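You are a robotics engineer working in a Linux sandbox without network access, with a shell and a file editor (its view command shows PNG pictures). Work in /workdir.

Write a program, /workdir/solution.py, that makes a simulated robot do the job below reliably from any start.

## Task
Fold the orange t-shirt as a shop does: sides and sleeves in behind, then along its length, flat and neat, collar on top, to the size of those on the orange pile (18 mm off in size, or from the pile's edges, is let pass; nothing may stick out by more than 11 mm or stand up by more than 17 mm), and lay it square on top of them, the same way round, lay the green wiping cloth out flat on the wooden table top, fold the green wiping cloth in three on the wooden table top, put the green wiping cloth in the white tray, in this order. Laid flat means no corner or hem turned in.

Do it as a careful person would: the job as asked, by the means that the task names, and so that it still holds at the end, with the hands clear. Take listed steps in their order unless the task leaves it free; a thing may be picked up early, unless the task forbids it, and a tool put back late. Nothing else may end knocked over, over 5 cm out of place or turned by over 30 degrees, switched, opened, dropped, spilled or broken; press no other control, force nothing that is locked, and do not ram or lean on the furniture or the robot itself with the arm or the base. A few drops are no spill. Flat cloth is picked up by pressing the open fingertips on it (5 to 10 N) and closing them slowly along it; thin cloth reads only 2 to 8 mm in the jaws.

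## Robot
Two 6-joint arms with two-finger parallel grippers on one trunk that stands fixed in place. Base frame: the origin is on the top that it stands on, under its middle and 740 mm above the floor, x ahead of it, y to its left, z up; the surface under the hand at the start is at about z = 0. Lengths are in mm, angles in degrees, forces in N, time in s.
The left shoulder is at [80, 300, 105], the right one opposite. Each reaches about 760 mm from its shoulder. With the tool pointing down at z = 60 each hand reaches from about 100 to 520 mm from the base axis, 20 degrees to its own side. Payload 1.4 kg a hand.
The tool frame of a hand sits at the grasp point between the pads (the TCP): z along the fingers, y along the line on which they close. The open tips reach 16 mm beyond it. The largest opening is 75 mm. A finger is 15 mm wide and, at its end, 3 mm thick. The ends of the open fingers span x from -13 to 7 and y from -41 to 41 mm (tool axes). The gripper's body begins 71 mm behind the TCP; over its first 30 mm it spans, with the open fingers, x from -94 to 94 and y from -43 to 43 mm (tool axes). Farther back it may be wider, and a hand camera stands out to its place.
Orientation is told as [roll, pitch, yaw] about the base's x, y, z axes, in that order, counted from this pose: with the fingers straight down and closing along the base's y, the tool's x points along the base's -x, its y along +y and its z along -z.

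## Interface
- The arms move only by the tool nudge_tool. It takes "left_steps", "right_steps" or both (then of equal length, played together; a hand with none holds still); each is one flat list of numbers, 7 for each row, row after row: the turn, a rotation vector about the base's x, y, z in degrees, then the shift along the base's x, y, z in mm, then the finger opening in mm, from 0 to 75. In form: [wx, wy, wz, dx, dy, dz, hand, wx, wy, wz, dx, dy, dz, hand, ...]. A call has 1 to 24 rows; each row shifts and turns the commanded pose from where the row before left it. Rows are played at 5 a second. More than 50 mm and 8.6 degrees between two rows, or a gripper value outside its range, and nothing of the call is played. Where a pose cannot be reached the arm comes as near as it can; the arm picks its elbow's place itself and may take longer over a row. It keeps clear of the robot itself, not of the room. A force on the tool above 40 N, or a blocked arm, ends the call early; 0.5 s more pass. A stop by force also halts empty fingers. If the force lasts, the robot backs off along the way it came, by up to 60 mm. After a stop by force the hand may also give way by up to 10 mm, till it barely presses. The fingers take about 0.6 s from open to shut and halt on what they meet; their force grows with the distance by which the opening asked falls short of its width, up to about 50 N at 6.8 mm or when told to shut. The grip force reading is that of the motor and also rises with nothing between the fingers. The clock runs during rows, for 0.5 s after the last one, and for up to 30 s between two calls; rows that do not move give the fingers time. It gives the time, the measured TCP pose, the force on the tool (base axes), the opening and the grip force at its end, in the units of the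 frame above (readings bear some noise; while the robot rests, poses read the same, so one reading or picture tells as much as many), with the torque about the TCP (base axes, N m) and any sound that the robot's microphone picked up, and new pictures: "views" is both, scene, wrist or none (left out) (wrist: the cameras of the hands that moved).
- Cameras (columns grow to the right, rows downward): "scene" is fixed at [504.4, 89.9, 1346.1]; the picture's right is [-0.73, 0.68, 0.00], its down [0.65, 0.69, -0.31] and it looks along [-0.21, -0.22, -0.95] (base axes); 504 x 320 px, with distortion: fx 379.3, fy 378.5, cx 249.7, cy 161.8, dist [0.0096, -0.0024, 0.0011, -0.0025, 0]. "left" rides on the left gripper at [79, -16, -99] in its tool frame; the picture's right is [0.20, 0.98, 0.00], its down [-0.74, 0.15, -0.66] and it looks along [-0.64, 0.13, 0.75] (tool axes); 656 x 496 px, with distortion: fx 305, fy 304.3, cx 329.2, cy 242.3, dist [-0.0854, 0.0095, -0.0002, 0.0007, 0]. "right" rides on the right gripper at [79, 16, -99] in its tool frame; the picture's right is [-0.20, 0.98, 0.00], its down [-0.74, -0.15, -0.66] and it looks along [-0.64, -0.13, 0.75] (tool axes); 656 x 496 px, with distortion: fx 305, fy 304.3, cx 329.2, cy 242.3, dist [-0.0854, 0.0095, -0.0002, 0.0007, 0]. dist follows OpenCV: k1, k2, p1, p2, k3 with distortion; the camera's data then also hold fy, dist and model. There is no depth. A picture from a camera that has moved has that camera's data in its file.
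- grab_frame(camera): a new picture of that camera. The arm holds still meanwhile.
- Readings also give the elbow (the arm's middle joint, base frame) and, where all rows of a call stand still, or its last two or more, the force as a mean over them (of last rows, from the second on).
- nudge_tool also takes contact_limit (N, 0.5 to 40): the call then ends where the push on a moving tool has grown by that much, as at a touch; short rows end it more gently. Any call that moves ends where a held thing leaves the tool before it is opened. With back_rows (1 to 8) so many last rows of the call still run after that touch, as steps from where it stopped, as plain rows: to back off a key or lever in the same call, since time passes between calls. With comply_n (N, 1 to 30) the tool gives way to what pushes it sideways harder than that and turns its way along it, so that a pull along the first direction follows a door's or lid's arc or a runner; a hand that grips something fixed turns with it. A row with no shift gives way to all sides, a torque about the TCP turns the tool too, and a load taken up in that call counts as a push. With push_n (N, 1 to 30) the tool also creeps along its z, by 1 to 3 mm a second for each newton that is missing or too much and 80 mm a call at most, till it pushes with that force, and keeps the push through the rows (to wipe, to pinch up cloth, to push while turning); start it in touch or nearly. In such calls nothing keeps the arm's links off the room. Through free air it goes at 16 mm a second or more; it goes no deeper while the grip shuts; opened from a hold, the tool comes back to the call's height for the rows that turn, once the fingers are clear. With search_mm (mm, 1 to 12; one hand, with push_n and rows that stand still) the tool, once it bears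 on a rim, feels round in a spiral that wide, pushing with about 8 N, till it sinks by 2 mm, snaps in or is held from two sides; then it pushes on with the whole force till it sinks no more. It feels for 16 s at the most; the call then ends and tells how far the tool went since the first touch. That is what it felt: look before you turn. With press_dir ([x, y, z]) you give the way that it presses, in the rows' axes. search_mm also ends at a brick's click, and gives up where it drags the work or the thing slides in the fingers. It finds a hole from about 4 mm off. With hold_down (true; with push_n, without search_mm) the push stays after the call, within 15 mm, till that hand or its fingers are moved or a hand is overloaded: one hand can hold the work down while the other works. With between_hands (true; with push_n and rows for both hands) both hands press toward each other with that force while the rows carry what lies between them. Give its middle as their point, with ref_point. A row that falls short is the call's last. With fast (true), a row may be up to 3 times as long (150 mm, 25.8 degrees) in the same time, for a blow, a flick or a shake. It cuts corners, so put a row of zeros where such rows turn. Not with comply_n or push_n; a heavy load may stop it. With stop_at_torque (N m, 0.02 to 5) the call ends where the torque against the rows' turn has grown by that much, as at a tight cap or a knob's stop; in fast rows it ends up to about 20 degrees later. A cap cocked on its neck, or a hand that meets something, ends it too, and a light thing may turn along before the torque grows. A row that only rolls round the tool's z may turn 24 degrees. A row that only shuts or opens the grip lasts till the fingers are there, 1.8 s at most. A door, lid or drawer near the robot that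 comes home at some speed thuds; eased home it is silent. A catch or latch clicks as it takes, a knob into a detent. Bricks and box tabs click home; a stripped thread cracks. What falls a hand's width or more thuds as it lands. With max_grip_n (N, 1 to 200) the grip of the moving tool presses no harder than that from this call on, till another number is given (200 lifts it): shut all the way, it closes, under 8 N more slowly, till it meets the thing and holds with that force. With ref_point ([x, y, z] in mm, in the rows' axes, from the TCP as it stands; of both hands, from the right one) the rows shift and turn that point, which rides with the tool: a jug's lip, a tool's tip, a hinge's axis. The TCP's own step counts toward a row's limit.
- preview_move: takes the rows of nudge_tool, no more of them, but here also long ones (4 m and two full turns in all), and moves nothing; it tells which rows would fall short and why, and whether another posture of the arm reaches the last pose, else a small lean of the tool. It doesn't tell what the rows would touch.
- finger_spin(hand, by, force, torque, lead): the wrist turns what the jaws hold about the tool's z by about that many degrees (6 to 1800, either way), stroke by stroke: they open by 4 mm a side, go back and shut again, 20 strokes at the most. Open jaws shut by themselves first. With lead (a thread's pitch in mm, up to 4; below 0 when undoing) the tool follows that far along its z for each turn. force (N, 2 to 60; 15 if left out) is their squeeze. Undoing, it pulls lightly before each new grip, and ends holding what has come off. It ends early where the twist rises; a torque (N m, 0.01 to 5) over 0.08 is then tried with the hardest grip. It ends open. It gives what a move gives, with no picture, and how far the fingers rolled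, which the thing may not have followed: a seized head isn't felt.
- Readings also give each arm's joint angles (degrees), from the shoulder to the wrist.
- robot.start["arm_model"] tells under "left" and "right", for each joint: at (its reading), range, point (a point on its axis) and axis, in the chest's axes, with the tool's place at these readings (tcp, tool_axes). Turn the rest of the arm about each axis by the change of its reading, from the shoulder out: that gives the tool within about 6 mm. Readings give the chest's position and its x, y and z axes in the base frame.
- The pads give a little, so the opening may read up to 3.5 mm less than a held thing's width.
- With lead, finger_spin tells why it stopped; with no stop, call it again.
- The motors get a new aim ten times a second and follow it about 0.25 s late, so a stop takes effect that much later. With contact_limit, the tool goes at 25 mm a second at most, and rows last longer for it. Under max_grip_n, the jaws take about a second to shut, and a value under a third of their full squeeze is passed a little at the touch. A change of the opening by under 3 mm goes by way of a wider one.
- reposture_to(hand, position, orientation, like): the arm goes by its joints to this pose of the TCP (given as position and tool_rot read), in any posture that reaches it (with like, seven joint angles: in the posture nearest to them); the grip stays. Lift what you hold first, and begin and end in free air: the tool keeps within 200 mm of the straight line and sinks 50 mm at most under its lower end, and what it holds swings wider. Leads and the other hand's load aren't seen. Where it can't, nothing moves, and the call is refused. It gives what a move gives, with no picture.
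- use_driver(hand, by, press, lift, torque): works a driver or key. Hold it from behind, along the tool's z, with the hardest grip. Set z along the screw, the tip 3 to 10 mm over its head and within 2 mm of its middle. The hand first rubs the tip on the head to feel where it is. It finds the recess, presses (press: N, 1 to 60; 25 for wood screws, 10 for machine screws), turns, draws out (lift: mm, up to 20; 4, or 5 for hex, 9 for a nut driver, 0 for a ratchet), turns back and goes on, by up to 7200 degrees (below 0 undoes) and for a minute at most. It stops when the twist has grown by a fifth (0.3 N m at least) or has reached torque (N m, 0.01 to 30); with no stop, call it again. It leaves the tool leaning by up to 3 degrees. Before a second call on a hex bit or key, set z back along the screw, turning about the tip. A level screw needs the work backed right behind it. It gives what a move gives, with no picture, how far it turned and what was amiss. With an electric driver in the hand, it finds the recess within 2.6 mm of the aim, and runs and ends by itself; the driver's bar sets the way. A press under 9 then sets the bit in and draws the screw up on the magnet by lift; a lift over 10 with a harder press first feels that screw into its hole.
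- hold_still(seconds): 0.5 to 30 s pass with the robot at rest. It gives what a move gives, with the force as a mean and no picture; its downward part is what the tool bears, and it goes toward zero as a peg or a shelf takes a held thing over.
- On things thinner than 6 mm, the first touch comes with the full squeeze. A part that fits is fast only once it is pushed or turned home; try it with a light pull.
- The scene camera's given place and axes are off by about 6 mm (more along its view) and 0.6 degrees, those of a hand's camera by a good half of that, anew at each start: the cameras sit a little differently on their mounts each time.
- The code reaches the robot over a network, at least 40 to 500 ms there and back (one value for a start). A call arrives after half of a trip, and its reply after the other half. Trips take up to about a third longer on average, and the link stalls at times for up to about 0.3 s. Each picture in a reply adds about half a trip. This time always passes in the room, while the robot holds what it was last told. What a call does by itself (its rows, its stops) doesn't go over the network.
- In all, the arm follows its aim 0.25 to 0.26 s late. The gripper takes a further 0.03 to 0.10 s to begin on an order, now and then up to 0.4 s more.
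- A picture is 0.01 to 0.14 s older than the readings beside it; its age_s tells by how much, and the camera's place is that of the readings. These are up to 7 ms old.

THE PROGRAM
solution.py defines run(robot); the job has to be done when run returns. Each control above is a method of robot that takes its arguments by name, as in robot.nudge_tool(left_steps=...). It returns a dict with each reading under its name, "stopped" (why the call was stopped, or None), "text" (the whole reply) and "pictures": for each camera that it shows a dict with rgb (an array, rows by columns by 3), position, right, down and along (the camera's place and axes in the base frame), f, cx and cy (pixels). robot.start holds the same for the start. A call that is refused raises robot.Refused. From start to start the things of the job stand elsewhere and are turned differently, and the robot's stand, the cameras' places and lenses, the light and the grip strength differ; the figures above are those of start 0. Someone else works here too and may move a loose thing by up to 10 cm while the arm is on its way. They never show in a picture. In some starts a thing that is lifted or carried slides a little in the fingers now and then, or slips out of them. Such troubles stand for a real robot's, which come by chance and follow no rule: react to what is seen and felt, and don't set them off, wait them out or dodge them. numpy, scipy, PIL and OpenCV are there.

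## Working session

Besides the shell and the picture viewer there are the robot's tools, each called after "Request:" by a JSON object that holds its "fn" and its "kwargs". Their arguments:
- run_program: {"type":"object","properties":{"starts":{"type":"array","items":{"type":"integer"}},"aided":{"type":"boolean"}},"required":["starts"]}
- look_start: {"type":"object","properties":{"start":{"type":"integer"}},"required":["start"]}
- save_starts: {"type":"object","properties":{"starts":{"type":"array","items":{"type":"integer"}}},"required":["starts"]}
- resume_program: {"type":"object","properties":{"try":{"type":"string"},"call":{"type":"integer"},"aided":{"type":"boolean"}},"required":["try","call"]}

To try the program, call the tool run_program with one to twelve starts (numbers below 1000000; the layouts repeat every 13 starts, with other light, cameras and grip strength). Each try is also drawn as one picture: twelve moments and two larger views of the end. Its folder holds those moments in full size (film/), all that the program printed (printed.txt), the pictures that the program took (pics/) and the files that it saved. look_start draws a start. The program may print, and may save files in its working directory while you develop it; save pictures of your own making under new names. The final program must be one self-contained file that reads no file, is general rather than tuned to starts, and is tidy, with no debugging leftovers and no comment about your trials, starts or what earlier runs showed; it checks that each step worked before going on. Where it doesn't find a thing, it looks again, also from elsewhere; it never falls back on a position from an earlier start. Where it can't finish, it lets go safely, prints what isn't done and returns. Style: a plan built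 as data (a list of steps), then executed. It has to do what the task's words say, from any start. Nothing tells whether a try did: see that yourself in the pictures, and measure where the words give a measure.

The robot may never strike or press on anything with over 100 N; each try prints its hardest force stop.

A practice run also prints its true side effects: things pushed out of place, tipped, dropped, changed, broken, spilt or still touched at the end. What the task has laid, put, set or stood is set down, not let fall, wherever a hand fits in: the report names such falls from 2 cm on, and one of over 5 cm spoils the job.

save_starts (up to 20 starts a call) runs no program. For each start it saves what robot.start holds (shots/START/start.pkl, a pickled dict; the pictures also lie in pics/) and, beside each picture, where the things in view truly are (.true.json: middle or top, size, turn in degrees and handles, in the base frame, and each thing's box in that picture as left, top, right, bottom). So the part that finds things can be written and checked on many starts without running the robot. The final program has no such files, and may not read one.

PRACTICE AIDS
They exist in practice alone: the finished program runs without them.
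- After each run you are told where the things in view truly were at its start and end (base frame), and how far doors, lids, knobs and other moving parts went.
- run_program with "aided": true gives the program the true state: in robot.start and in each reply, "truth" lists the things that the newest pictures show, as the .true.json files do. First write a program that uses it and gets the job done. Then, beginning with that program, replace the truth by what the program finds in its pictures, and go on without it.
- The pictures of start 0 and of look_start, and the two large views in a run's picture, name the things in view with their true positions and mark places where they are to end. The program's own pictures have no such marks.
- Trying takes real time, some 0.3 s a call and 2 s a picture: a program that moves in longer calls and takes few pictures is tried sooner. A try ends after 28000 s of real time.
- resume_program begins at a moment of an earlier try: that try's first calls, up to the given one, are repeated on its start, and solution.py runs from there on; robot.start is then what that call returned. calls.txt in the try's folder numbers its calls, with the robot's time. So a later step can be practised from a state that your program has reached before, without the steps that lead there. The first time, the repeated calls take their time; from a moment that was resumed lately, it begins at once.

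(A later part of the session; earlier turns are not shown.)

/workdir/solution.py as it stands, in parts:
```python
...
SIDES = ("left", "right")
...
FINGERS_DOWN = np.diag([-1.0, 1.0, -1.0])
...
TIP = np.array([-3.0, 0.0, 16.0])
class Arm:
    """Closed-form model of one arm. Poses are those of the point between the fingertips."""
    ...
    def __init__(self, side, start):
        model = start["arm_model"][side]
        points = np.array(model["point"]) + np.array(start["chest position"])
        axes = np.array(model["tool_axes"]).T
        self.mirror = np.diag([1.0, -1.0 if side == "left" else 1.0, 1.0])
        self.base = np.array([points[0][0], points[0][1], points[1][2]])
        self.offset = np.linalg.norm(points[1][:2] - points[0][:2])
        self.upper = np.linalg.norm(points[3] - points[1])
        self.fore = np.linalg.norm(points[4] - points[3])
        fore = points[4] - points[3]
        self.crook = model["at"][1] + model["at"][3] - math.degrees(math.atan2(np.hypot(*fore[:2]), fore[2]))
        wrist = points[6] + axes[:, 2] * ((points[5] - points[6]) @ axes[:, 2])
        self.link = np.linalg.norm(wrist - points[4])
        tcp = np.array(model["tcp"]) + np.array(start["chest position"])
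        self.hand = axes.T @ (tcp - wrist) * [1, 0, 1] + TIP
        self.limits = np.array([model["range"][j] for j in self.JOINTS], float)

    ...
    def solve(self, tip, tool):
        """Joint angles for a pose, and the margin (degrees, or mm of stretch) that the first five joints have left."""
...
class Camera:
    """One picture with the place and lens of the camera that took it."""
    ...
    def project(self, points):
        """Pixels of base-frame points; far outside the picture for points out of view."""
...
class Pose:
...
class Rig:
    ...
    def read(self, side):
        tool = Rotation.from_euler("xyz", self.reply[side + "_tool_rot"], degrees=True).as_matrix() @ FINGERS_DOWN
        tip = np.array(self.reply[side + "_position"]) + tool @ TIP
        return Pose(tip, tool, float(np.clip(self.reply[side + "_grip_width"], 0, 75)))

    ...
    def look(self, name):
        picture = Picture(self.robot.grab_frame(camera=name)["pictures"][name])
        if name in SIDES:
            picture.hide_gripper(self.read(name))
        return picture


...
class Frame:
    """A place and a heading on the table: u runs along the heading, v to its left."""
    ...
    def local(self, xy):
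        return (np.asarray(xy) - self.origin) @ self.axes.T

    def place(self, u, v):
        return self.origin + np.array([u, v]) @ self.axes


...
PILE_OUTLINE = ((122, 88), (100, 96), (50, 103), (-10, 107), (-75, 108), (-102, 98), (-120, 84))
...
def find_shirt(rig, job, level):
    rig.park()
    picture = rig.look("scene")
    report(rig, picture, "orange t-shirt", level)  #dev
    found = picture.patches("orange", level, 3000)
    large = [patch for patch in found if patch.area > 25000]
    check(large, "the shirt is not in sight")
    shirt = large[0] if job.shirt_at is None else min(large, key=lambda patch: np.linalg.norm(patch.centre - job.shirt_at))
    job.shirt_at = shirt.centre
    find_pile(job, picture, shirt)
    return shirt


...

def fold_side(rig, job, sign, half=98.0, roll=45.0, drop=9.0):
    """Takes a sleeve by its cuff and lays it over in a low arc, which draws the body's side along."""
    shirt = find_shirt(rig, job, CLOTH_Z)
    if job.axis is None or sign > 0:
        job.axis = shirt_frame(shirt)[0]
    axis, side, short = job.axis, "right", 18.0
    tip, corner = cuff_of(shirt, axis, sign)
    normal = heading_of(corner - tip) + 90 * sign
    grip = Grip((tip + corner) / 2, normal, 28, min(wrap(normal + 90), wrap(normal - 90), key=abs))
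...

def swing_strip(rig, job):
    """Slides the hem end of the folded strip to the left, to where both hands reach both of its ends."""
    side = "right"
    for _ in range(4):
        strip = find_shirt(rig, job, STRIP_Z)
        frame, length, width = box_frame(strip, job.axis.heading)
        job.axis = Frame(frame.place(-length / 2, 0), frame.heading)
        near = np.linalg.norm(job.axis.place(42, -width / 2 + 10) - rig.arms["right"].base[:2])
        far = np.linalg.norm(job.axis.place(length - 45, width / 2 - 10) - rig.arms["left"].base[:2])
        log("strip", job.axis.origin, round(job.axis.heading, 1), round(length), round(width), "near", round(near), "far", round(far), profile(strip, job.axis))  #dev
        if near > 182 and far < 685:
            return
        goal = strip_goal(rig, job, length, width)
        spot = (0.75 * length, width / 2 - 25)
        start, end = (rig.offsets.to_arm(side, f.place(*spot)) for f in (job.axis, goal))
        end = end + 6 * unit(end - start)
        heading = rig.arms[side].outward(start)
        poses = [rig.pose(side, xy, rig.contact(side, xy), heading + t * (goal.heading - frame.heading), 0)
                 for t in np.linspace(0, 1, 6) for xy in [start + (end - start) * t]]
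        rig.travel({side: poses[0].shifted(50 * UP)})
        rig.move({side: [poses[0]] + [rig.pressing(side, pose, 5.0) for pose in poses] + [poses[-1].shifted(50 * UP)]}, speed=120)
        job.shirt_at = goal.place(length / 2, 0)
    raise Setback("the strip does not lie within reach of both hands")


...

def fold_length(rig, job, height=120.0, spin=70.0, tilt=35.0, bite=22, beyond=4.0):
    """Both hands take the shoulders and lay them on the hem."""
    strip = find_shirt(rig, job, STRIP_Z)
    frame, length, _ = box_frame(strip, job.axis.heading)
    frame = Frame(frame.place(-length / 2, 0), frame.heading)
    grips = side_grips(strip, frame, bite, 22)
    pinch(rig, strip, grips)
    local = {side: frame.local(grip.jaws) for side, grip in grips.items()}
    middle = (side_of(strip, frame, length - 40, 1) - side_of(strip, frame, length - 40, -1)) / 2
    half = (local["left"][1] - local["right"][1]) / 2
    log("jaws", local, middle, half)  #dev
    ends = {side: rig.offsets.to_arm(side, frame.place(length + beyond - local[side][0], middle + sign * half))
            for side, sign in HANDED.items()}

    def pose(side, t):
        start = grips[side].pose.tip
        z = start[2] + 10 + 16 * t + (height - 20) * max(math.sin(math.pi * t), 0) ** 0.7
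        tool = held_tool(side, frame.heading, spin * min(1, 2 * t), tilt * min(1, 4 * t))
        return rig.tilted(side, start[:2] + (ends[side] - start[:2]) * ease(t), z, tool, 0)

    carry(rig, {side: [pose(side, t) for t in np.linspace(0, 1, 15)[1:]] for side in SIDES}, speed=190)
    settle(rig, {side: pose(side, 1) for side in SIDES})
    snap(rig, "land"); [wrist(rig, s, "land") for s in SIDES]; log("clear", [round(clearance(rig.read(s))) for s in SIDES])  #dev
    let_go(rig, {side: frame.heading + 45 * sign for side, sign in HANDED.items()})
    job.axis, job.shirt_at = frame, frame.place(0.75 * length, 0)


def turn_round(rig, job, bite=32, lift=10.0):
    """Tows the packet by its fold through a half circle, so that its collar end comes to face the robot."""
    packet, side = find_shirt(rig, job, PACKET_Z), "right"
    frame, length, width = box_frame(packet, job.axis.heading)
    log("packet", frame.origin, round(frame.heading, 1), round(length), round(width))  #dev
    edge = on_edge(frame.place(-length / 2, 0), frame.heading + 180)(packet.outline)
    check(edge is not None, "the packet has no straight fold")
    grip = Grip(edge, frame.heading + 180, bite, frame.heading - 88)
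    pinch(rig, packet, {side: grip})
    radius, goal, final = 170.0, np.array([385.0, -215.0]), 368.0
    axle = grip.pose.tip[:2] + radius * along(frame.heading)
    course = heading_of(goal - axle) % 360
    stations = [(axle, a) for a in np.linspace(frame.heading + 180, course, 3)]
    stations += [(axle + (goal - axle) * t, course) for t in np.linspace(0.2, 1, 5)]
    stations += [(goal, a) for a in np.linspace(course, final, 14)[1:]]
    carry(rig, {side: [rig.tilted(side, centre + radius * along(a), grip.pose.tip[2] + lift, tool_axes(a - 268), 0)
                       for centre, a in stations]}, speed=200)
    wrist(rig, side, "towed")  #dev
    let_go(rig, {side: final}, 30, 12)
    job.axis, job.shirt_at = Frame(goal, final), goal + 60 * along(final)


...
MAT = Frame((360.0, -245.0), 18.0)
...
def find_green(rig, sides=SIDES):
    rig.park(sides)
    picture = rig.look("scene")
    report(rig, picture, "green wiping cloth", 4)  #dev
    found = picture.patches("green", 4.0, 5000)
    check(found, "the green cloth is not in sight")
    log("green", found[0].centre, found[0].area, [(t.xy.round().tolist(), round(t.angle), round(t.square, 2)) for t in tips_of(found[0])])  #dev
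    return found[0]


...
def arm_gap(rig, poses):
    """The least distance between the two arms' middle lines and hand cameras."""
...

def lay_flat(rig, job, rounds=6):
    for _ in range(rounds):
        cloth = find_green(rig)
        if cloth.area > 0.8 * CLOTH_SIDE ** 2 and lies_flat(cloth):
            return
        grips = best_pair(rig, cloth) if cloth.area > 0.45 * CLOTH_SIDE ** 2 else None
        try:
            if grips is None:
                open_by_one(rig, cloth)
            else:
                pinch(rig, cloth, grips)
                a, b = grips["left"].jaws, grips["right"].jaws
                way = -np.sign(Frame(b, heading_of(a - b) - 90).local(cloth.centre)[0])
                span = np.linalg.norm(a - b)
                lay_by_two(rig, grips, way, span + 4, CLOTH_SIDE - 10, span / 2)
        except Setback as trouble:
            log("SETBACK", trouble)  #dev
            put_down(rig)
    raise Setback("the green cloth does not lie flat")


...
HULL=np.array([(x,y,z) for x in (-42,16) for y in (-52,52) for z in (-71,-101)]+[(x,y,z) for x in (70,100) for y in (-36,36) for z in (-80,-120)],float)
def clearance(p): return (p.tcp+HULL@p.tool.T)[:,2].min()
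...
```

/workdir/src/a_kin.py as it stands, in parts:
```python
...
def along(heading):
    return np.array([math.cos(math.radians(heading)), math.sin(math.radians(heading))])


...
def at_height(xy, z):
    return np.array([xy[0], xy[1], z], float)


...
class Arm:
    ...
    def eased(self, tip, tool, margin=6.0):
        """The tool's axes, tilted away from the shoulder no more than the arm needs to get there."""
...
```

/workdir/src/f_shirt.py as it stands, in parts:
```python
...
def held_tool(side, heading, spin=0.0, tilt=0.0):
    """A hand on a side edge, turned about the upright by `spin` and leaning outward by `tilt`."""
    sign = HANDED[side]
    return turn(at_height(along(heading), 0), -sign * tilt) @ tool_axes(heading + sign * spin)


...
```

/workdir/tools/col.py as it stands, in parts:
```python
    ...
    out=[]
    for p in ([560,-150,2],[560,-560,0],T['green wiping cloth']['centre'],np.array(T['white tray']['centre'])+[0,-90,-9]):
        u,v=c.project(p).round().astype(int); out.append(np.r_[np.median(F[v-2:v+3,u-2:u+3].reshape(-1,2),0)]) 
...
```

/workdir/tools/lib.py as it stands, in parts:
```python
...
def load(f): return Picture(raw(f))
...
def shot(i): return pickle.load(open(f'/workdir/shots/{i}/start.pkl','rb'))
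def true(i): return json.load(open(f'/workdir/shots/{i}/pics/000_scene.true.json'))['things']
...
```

```bash
cd /workdir; cat > tools/mock.py <<'E'
"""kinematic mock: python3 tools/mock.py START ; cloth states are scripted by step name"""
import sys,os,pickle,json,numpy as np,cv2,time
os.makedirs('/tmp/mock',exist_ok=True); os.chdir('/tmp/mock'); os.system('rm -f /tmp/mock/*')
S={}; exec(open('/workdir/solution.py').read(),S); globals().update({k:v for k,v in S.items() if not k.startswith('__')})
n=int(sys.argv[1]); start=pickle.load(open(f'/workdir/shots/{n}/start.pkl','rb')); TT=json.load(open(f'/workdir/shots/{n}/pics/000_scene.true.json'))['things']
T={t['name']:t for t in sorted(TT,key=lambda t:t.get('centre',[0,0,0])[2])}
HALF=np.array([(3,0),(0,30),(-11,60),(1,82),(11,113),(37,170),(88,257),(106,278),(203,222),(197,184),(484,182)],float)
mir=lambda h:np.vstack([h,h[::-1]*[1,-1]]); put=lambda F,p:F.origin+np.array(p,float)@F.axes
neck=np.array(T['orange t-shirt']['neck'][:2]); F0=Frame(neck,0)
STRIP=np.array([(3,0),(-11,60),(8,100),(484,102)],float); box=lambda a,b:[(-a/2,-b/2),(-a/2,b/2),(a/2,b/2),(a/2,-b/2)]
P=T['folded orange t-shirt']; PF=Frame(P['centre'][:2],P['yaw']-90); W=T['white tray']; WF=Frame(W['centre'][:2],W['yaw'])
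gc=np.array(T['green wiping cloth']['centre'][:2])
class World:
    shirt=put(F0,mir(HALF)); green=gc+np.array([(-125,10),(-40,70),(50,60),(85,-35),(20,-105),(-35,-65)]); F=F0; gz=3; sz=3; k=0
w=World()
def render(cam):
    c=Camera(cam); im=np.zeros(c.rgb.shape,np.uint8); im[:]=(170,140,100)
    def poly(p,z,col,z0=None):
        p=np.vstack([np.linspace(a,b,12) for a,b in zip(p,np.roll(p,-1,0))])
        q=c.project(np.column_stack([p,np.full(len(p),z)]))
        if z0 is not None: q=np.vstack([q,c.project(np.column_stack([p,np.full(len(p),z0)]))])
        q=q[q[:,0]>-5000]
        if len(q)>2:
            q=(q*16).astype(np.int32); cv2.fillPoly(im,[cv2.convexHull(q) if z0 is not None else q],col,shift=4)
    poly(put(WF,box(310,180)),25,(190,188,182),0); poly(put(PF,mir(np.array(PILE_OUTLINE,float))),33,(180,90,35),6)
    if w.shirt is not None: poly(w.shirt,w.sz,(200,112,58))
    poly(w.green,w.gz,(50,110,75)); return dict(cam,rgb=cv2.GaussianBlur(im,(0,0),.7))
class Robot:
    class Refused(Exception): pass
    def __init__(s):
        s.start=start; s.r={k:v for k,v in start.items() if k!='pictures'}; s.r['stopped']=None; s.r['text']=''
        s.arm={d:Arm(d,start) for d in SIDES}; s.tcp={d:np.array(start[d+'_position']) for d in SIDES}; s.w={d:75 for d in SIDES}
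        s.R={d:Rotation.from_euler('xyz',start[d+'_tool_rot'],degrees=True).as_matrix()@FINGERS_DOWN for d in SIDES}; s.worst={}
    def out(s):
        for d in SIDES:
            tcp=s.tcp[d].copy(); tcp[2]+=max(0,2-(tcp+s.R[d]@TIP)[2])
            s.r[d+'_position']=tcp; s.r[d+'_tool_rot']=Rotation.from_matrix(s.R[d]@FINGERS_DOWN).as_euler('xyz',degrees=True); s.r[d+'_grip_width']=max(s.w[d],2.5)
        return dict(s.r)
    def nudge_tool(s,left_steps=None,right_steps=None,fast=False,**kw):
        st={d:np.reshape(v,(-1,7)) for d,v in (('left',left_steps),('right',right_steps)) if v}; N=len(next(iter(st.values()))); assert N<=24; msg={}
        was=any(v<1 for v in s.w.values())
        for k in range(N):
            for d,t in st.items():
                r=t[k]; f=3 if fast else 1; assert np.linalg.norm(r[:3])<=8.6*f and np.linalg.norm(r[3:6])<=50*f,(d,k,r)
                s.tcp[d]=s.tcp[d]+r[3:6]; s.R[d]=Rotation.from_rotvec(r[:3],degrees=True).as_matrix()@s.R[d]; s.w[d]=r[6]
                p=Pose(s.tcp[d]+s.R[d]@TIP,s.R[d]); q,m=s.arm[d].solve(p.tip,p.tool)
                if m<.5 or abs(q[5])>118: msg['limit'+d]=(q.round(),round(m))
                if clearance(p)<12: msg['low'+d]=round(clearance(p))
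                pts=p.tcp+HULL@p.tool.T; ins=(np.abs(PF.local(pts[:,:2]))<[125,110]).all(1)
                if ins.any() and pts[ins,2].min()<50: msg['pile'+d]=round(pts[ins,2].min())
            class G: arms=s.arm
            g=arm_gap(G,{d:Pose(s.tcp[d]+s.R[d]@TIP,s.R[d]) for d in SIDES})
            if g<125: msg['gap']=min(round(g),msg.get('gap',999))
        if msg: S['log']('   !!',msg)
        s.r['clock']+=N*.2+.7
        if any(v<1 for v in s.w.values()): s.held={d:s.tcp[d].copy() for d in SIDES}; script(s,'hold')
        elif was: script(s,'free')
        if step[0]=='swing_strip' and N>8 and not fast: script(s,'free')
        return s.out()
    def reposture_to(s,**kw): return s.out()
    def grab_frame(s,camera):
        cam=dict(start['pictures'][camera]); r=s.out()
        if camera in SIDES:
            g=1 if camera=='right' else -1; R=s.R[camera]
            cam['position']=r[camera+'_position']+R@[79,16*g,-99]; cam['right']=R@[-0.2028*g,0.9792,0]; cam['down']=R@[-0.7390,-0.1531*g,-0.6561]; cam['along']=R@[-0.6425,-0.1331*g,0.7547]
        r['pictures']={camera:render(cam)}; return r
step=['']
for name in ('fold_side','swing_strip','fold_length','turn_round','stack','lay_flat','dump','fold_third','into_tray'):
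    def wrapf(f):
        def g(*a,**k): step[0]=f.__name__; step[1:]=[a,k]; return f(*a,**k)
        g.__name__=f.__name__; return g
    if name in S: S[name]=wrapf(S[name])
def script(r,ev):
    st=step[0]; job=step[1][1] if len(step)>1 and len(step[1])>1 else None
    if st=='fold_side' and ev=='hold' and r.tcp['right'][2]>25:
        w.shirt=put(F0,np.vstack([STRIP,(HALF if step[2].get('sign',1)>0 else STRIP)[::-1]*[1,-1]]))
    if st=='lay_flat' and ev=='hold' and r.w['left']>1 and r.tcp['right'][1]<-440 and r.tcp['right'][0]>310 and w.k==0: w.green=np.array([(320,-460),(260,-190),(300,-40),(400,-170)])
    if ev!='free': return
    if st=='swing_strip' and not hasattr(w,'sw'):
        w.sw=1; G=S['strip_goal'](step[1][0],job,495,203); w.F=Frame(G.place(11,0),G.heading); w.shirt=put(w.F,mir(STRIP)); w.sz=9
    if st=='fold_length': w.shirt=put(Frame(w.F.place(365,0),w.F.heading),box(244,212)); w.sz=13
    if st=='turn_round': w.shirt=put(Frame((445,-215),2),box(244,212))
    if st=='dump': w.shirt=None
    if st=='stack': w.shirt=put(PF,box(244,212)); w.sz=54
    if st=='lay_flat':
        w.k+=1
        w.green=put(Frame(MAT.place(40,0),40),[(-150,-150),(-150,150),(40,150),(150,-150)]) if w.k==1 else put(Frame(MAT.place(0,0),20),box(300,300))
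    if st=='fold_third':
        w.j=getattr(w,'j',0)+1; w.green=put(Frame(MAT.place(-49,0),20),box(202,300)) if w.j==1 else put(Frame(MAT.place(0,0),20),box(100,300))
    if st=='into_tray': w.green=put(WF,box(296,100))
r=Robot(); t=time.process_time(); S['run'](r); print('clock',r.r['clock'],'cpu',time.process_time()-t)
E
for s in 2 3 4; do python3 tools/mock.py $s; grep -E "^(STEP|SETBACK|   !!|strip|packet|far|clear|jaws|pair|green|flat|side tip)" /tmp/mock/log.txt | cut -c1-200; done
```

```text
clock 122.6 cpu 6.5988705990000005
STEP fold_side {'sign': 1} call 0
STEP fold_side {'sign': -1} call 19
   !! {'lowright': 10}
   !! {'lowright': 10}
STEP swing_strip {} call 38
strip [ 206.  -248.2] 0.0 496 201 near 192 far 752 [[100, 100, 100, 100, 102, 102, 102], [100, 100, 102, 100, 102, 104, 102]]
strip [ 208.6 -272.2] 18.9 498 203 near 223 far 644 [[103, 103, 103, 102, 101, 102, 103], [103, 103, 102, 102, 103, 103, 103]]
STEP fold_length {'height': 60} call 44
SETBACK the cloth is not where it was seen
STEP fold_length {'height': 60} call 48
   !! {'lowleft': -17}
   !! {'lowleft': -21}
   !! {'lowleft': 8}
jaws {'left': array([24.2, 85.8]), 'right': array([ 22.9, -85.6])} 0.06487810532667027 85.68551233065162
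clear [55, 29]
STEP turn_round {} call 67
packet [ 565.5 -150.3] 19.3 250 214
STEP stack {'bite': 34, 'back': 32} call 81
packet [ 444.6 -214.6] 2.6 249 212
   !! {'lowleft': 10}
jaws {'left': array([-90.3,  73.2]), 'right': array([-91.7, -72.3])}
far 155 hang 215
clock 119.4 cpu 6.437919096
STEP fold_side {'sign': 1, 'roll': 35} call 0
STEP fold_side {'sign': -1, 'roll': 35} call 19
STEP swing_strip {} call 38
strip [ 155.8 -246.9] -0.2 498 205 near 143 far 714 [[103, 101, 99, 104, 102, 102, 106], [99, 101, 103, 104, 104, 100, 102]]
strip [ 193.  -255.3] 13.7 502 206 near 199 far 660 [[105, 104, 105, 104, 103, 103, 109], [101, 105, 105, 103, 105, 104, 104]]
STEP fold_length {'height': 130} call 44
SETBACK the cloth is not where it was seen
STEP fold_length {'height': 130} call 48
   !! {'lowleft': -17}
   !! {'lowleft': -22}
   !! {'lowleft': 8}
jaws {'left': array([24.6, 86.9]), 'right': array([ 25.8, -87. ])} 1.3933657020437735 86.97310752556751
   !! {'pileleft': 38}
clear [38, 37]
   !! {'pileleft': 43}
STEP turn_round {'bite': 38} call 67
packet [ 560.7 -165.4] 13.6 254 216
STEP stack {'bite': 38} call 81
packet [ 444.6 -215. ] 2.0 252 215
   !! {'lowleft': 10}
jaws {'left': array([-100.3,   70.7]), 'right': array([-100.9,  -70.1])}
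far 241 hang 226
clock 60.40000000000001 cpu 2.317099314
STEP lay_flat {'rounds': 5} call 6
green [ 192.5 -643.4] 22316.0 [([250.0, -579.0], 130, 0.0), ([80.0, -630.0], 98, 0.49), ([220.0, -739.0], 114, 0.44), ([286.0, -672.0], 111, 0.18)]
green [ 324.5 -226.4] 30588.0 [([302.0, -46.0], 67, 0.12), ([320.0, -448.0], 45, 0.0), ([398.0, -172.0], 140, 0.0)]
side tip [ 398. -172.] 292.8468578670819
green [ 385.8 -257.7] 74652.0 [([605.0, -252.0], 88, 0.46), ([336.0, -92.0], 109, 0.43), ([188.0, -216.0], 103, 1.0), ([380.0, -440.0], 107, 0.98)]
flat? 402 230 0.829 [ 84.1  28.4  59.1 116.1]
pair [array([ 188.4, -216. ]), array([ 380. , -439.6])] 3.29
green [ 359.6 -244.7] 91300.0 [([448.0, -55.0], 103, 0.96), ([169.0, -156.0], 96, 1.0), ([270.0, -435.0], 98, 1.0), ([549.0, -334.0], 105, 0.9)]
flat? 307 300 1.014 [3.2 3.1 4.3 5.1]
green [ 359.6 -244.7] 91300.0 [([448.0, -55.0], 103, 0.96), ([169.0, -156.0], 96, 1.0), ([270.0, -435.0], 98, 1.0), ([549.0, -334.0], 105, 0.9)]
```

```bash
cd /workdir; python3 - <<'E'
exec(open('tools/lib.py').read()); exec(open('src/e_hand.py').read()); exec(open('src/f_shirt.py').read())
a=Arm('right',shot(0))
for z in (230,260,290):
  for tilt,spin in ((0,0),(15,0),(30,0),(45,0),(30,30),(30,60),(0,60),(30,-30)):
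    for r in range(820,600,-4):
        tip=at_height(a.base[:2]+r*along(33),z); t=a.eased(tip,held_tool('right',3,spin,tilt),4)
        q,m=a.solve(tip,t)
        if m>=4: print((z,tilt,spin),r,q.round(),round(math.degrees(math.acos(-t[2,2])))); break
E
```

```text
(230, 0, 0) 760 [31. 63. 32. -5. 88. 30.] 90
(230, 15, 0) 760 [ 27.  67.  29. -13.  71.  32.] 96
(230, 30, 0) 740 [ 23.  69.  30. -20.  55.  36.] 99
(230, 45, 0) 708 [ 20.  70.  29. -23.  40.  43.] 99
(230, 30, 30) 732 [ 22.  70.  29. -19.  54.  66.] 98
(230, 30, 60) 728 [ 22.  70.  29. -12.  53.  94.] 92
(230, 0, 60) 768 [29. 67. 31. -6. 86. 90.] 89
(230, 30, -30) 756 [ 25.  72.  28. -28.  57.   6.] 104
(260, 0, 0) 748 [31. 59. 33. -2. 88. 30.] 90
(260, 15, 0) 752 [ 27.  64.  31. -13.  71.  32.] 97
(260, 30, 0) 736 [ 23.  68.  29. -23.  55.  37.] 103
(260, 45, 0) 700 [ 20.  66.  29. -20.  39.  43.] 99
(260, 30, 30) 728 [ 22.  71.  28. -27.  54.  67.] 104
(260, 30, 60) 724 [ 22.  69.  28. -15.  53.  95.] 96
(260, 0, 60) 760 [29. 64. 30. -2. 86. 90.] 89
(260, 30, -30) 748 [ 25.  68.  29. -22.  57.   6.] 103
(290, 0, 0) 736 [31. 56. 32.  3. 88. 30.] 90
(290, 15, 0) 740 [27. 61. 29. -6. 71. 32.] 96
(290, 30, 0) 728 [ 23.  65.  30. -22.  55.  37.] 104
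(290, 45, 0) 696 [ 20.  67.  28. -31.  40.  46.] 106
(290, 30, 30) 720 [ 22.  67.  29. -24.  54.  67.] 104
(290, 30, 60) 716 [ 22.  66.  29. -14.  53.  96.] 98
(290, 0, 60) 752 [29. 61. 29. -0. 86. 90.] 90
(290, 30, -30) 740 [ 25.  65.  29. -21.  57.   6.] 104
```

```bash
cd /workdir; ls; wc -l src/*; cat tools/build.sh; cat src/a_kin.py src/b_cam.py
```

```text
old
pics
runs
shots
solution.py
src
start0
tools
v
   160 src/a_kin.py
    61 src/b_cam.py
   172 src/c_rig.py
   246 src/d_see.py
    70 src/dev.py
    56 src/e2.py
    40 src/e3.py
    40 src/e4.py
    69 src/e5.py
    47 src/e6.py
    12 src/e7.py
    67 src/e8.py
    15 src/e9.py
   147 src/e_hand.py
   239 src/f_shirt.py
   215 src/g_green.py
    90 src/x1.py
   101 src/x2.py
  1847 total
#!/bin/bash
# usage: build.sh files...  (concatenates src parts into solution.py)
cd /workdir/src; cat "$@" > ../solution.py; python3 -m py_compile ../solution.py && echo built; rm -rf ../__pycache__; date
import math

import cv2
import numpy as np
from scipy import ndimage, optimize, spatial
from scipy.spatial.transform import Rotation

SIDES = ("left", "right")
UP = np.array([0.0, 0.0, 1.0])


# ---------------------------------------------------------------- geometry

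def unit(v):
    v = np.asarray(v, float)
    return v / max(np.linalg.norm(v), 1e-9)


def heading_of(v):
    return math.degrees(math.atan2(v[1], v[0]))


def along(heading):
    return np.array([math.cos(math.radians(heading)), math.sin(math.radians(heading))])


def wrap(angle, period=360.0):
    return (angle + period / 2) % period - period / 2


def at_height(xy, z):
    return np.array([xy[0], xy[1], z], float)


def turn(axis, degrees):
    return Rotation.from_rotvec(unit(axis) * math.radians(degrees)).as_matrix()


def turn_between(a, b):
    """Rotation vector in degrees that takes the axes a to the axes b."""
    return Rotation.from_matrix(b @ a.T).as_rotvec(degrees=True)


FINGERS_DOWN = np.diag([-1.0, 1.0, -1.0])


def tool_axes(heading, lean=0.0, roll=0.0):
    """Fingers down, closing across `heading`; the tips lean toward it, and roll toward its left."""
    return turn(UP, heading) @ turn([1, 0, 0], roll) @ turn([0, 1, 0], -lean) @ FINGERS_DOWN


# -------------------------------------------------------------- kinematics

TIP = np.array([-3.0, 0.0, 16.0])


class Arm:
    """Closed-form model of one arm. Poses are those of the point between the fingertips."""

    JOINTS = (0, 1, 3, 4, 5, 6)
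    STIFFNESS = np.array([80.0, 80.0, 80.0, 10.0, 10.0, 10.0])

    def __init__(self, side, start):
        model = start["arm_model"][side]
        points = np.array(model["point"]) + np.array(start["chest position"])
        axes = np.array(model["tool_axes"]).T
        self.mirror = np.diag([1.0, -1.0 if side == "left" else 1.0, 1.0])
        self.base = np.array([points[0][0], points[0][1], points[1][2]])
        self.offset = np.linalg.norm(points[1][:2] - points[0][:2])
        self.upper = np.linalg.norm(points[3] - points[1])
        self.fore = np.linalg.norm(points[4] - points[3])
        fore = points[4] - points[3]
        self.crook = model["at"][1] + model["at"][3] - math.degrees(math.atan2(np.hypot(*fore[:2]), fore[2]))
        wrist = points[6] + axes[:, 2] * ((points[5] - points[6]) @ axes[:, 2])
        self.link = np.linalg.norm(wrist - points[4])
        tcp = np.array(model["tcp"]) + np.array(start["chest position"])
        self.hand = axes.T @ (tcp - wrist) * [1, 0, 1] + TIP
        self.limits = np.array([model["range"][j] for j in self.JOINTS], float)

    def frames(self, q):
        """Points on the six joint axes, the axes, the tip and the tool's axes."""
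        a1, a2, a3, a4, a5, a6 = np.radians(q)
        out = np.array([math.cos(a1), math.sin(a1), 0.0])
        across = np.array([-math.sin(a1), math.cos(a1), 0.0])
        ray = lambda angle: math.sin(angle) * out + math.cos(angle) * UP
        shoulder = self.offset * out
        elbow = shoulder + self.upper * ray(a2)
        knuckle = elbow + self.fore * ray(a2 + a3 - math.radians(self.crook))
        wrist = knuckle + self.link * ray(a2 + a3 + a4)
        z = math.sin(a5) * ray(a2 + a3 + a4) + math.cos(a5) * across
        hinge = ray(a2 + a3 + a4 + math.pi / 2)
        x = math.cos(a6) * hinge + math.sin(a6) * np.cross(z, hinge)
        m = self.mirror
        tool = np.column_stack([m @ x, np.cross(m @ z, m @ x), m @ z])
        points = np.array([0 * UP, shoulder, elbow, knuckle, wrist, wrist]) @ m + self.base
        axes = np.array([UP, across, across, across, hinge, z]) @ m * m[1, 1]
        return points, axes, points[4] + tool @ self.hand, tool

    def solve(self, tip, tool):
        """Joint angles for a pose, and the margin (degrees, or mm of stretch) that the first five joints have left."""
        m = self.mirror
        wrist = m @ (tip - tool @ self.hand - self.base)
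        x, z = m @ tool[:, 0], m @ tool[:, 2]
        a1 = math.atan2(wrist[1], wrist[0])
        out = np.array([math.cos(a1), math.sin(a1), 0.0])
        across = np.array([-math.sin(a1), math.cos(a1), 0.0])
        pitch = math.atan2(z @ out, z[2]) % (2 * math.pi)
        a5 = math.acos(np.clip(z @ across, -1, 1))
        hinge = math.cos(pitch) * out - math.sin(pitch) * UP
        a6 = math.atan2(x @ np.cross(z, hinge), x @ hinge)
        r = wrist @ out - self.link * math.sin(pitch) - self.offset
        h = wrist[2] - self.link * math.cos(pitch)
        span = math.hypot(r, h)
        bend = math.acos(np.clip((span ** 2 - self.upper ** 2 - self.fore ** 2) / (2 * self.upper * self.fore), -1, 1))
        a2 = math.atan2(r, h) - math.atan2(self.fore * math.sin(bend), self.upper + self.fore * math.cos(bend))
        a3 = bend + math.radians(self.crook)
        q = np.degrees([a1, a2, a3, pitch - a2 - a3, a5, a6])
        room = np.minimum(q - self.limits[:, 0], self.limits[:, 1] - q)
        return q, min(room[:5].min(), self.upper + self.fore - span)

    def jacobian(self, q):
        points, axes, tip, _ = self.frames(q)
        return np.vstack([np.cross(axes, tip - points).T / 1000, axes.T])

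    def pushing(self, tip, tool, force):
        """The pose to command so that the soft joints, held at the given pose, push with `force`."""
        q, _ = self.solve(tip, tool)
        torque = self.jacobian(q)[:3].T @ force
        return self.frames(q + np.degrees(torque / self.STIFFNESS))[2:]

    def easy_lean(self, tip, heading, roll=0.0, least=0.0, most=90.0, margin=8.0):
        """The smallest lean from `least` on at which the pose is reached with a margin, else the best one."""
        leans = np.arange(least, most + 0.1, 2.0)
        margins = np.array([self.solve(tip, tool_axes(heading, lean, roll))[1] for lean in leans])
        return leans[np.argmax(np.minimum(margins, margin))]

    def eased(self, tip, tool, margin=6.0):
        """The tool's axes, tilted away from the shoulder no more than the arm needs to get there."""
        hinge, best, most = at_height(along(self.outward(tip) - 90), 0), tool, -math.inf
        for tilt in np.arange(0, 91, 1.5):
            tilted = turn(hinge, tilt) @ tool
            room = self.solve(tip, tilted)[1]
            if room >= margin:
                return tilted
            if room > most:
                best, most = tilted, room
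        return best

    def nearest(self, tip, tool, margin=2.5):
        """The pose itself if it is within reach, else one close to it that is."""
        tool = self.eased(tip, tool, margin)
        q, room = self.solve(tip, tool)
        low, high = self.limits[:, 0] + margin, self.limits[:, 1] - margin
        if room >= margin and low[5] <= q[5] <= high[5]:
            return tip, tool
        low[2] = self.crook + 11
        return self.frames(np.clip(q, low, high))[2:]

    def outward(self, point):
        return heading_of(np.asarray(point)[:2] - self.base[:2])


# ----------------------------------------------------------------- cameras

class Camera:
    """One picture with the place and lens of the camera that took it."""

    def __init__(self, picture):
        self.rgb = np.ascontiguousarray(np.asarray(picture["rgb"], np.uint8))
        self.position = np.array(picture["position"], float)
        axes = np.column_stack([picture["right"], picture["down"], picture["along"]])
        self.axes = Rotation.from_matrix(axes).as_matrix()
        self.focal = np.array([picture["f"], picture.get("fy", picture["f"])], float)
        self.centre = np.array([picture["cx"], picture["cy"]], float)
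        self.dist = np.array(picture.get("dist", np.zeros(5)), float)

    def project(self, points):
        """Pixels of base-frame points; far outside the picture for points out of view."""
        local = (np.asarray(points, float) - self.position) @ self.axes
        depth = local[..., 2]
        x, y = (local[..., k] / np.maximum(depth, 1.0) for k in (0, 1))
        r2 = x * x + y * y
        k1, k2, p1, p2, k3 = self.dist
        gain = 1 + r2 * (k1 + r2 * (k2 + r2 * k3))
        bent = np.stack([x * gain + 2 * p1 * x * y + p2 * (r2 + 2 * x * x),
                         y * gain + p1 * (r2 + 2 * y * y) + 2 * p2 * x * y], -1)
        return np.where(((depth > 1) & (r2 < 4))[..., None], bent * self.focal + self.centre, -1e4)

    def rays(self, pixels):
        lens = np.array([[self.focal[0], 0, self.centre[0]], [0, self.focal[1], self.centre[1]], [0, 0, 1]])
        flat = cv2.undistortPoints(np.asarray(pixels, float).reshape(-1, 1, 2), lens, self.dist).reshape(-1, 2)
        return np.column_stack([flat, np.ones(len(flat))]) @ self.axes.T

    def on_level(self, pixels, z=0.0):
        rays = self.rays(pixels)
        return (self.position + rays * ((z - self.position[2]) / rays[:, 2:]))[:, :2]


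class Grid:
    """A map of a level: the picture's top is far from the robot, its left is the robot's left."""

    def __init__(self, x_range, y_range, cell):
        self.top, self.left, self.cell = x_range[1], y_range[1], cell
        self.shape = (int((x_range[1] - x_range[0]) / cell), int((y_range[1] - y_range[0]) / cell))

    def to_base(self, cols_rows):
        cols_rows = np.asarray(cols_rows, float)
        return np.stack([self.top - cols_rows[..., 1] * self.cell, self.left - cols_rows[..., 0] * self.cell], -1)

    def to_cells(self, xy):
        xy = np.asarray(xy, float)
        return np.stack([self.left - xy[..., 1], self.top - xy[..., 0]], -1) / self.cell

    def points(self):
        return self.to_base(np.stack(np.meshgrid(np.arange(self.shape[1]), np.arange(self.shape[0])), -1))

    def draw(self, camera, image, z=0.0, interpolation=cv2.INTER_LINEAR):
        """What `image` (aligned with the camera's picture) shows on the level z."""
        xy = self.points()
        pixels = camera.project(np.dstack([xy, np.full(self.shape, float(z))])).astype(np.float32)
        return cv2.remap(image, pixels[..., 0], pixels[..., 1], interpolation)
```

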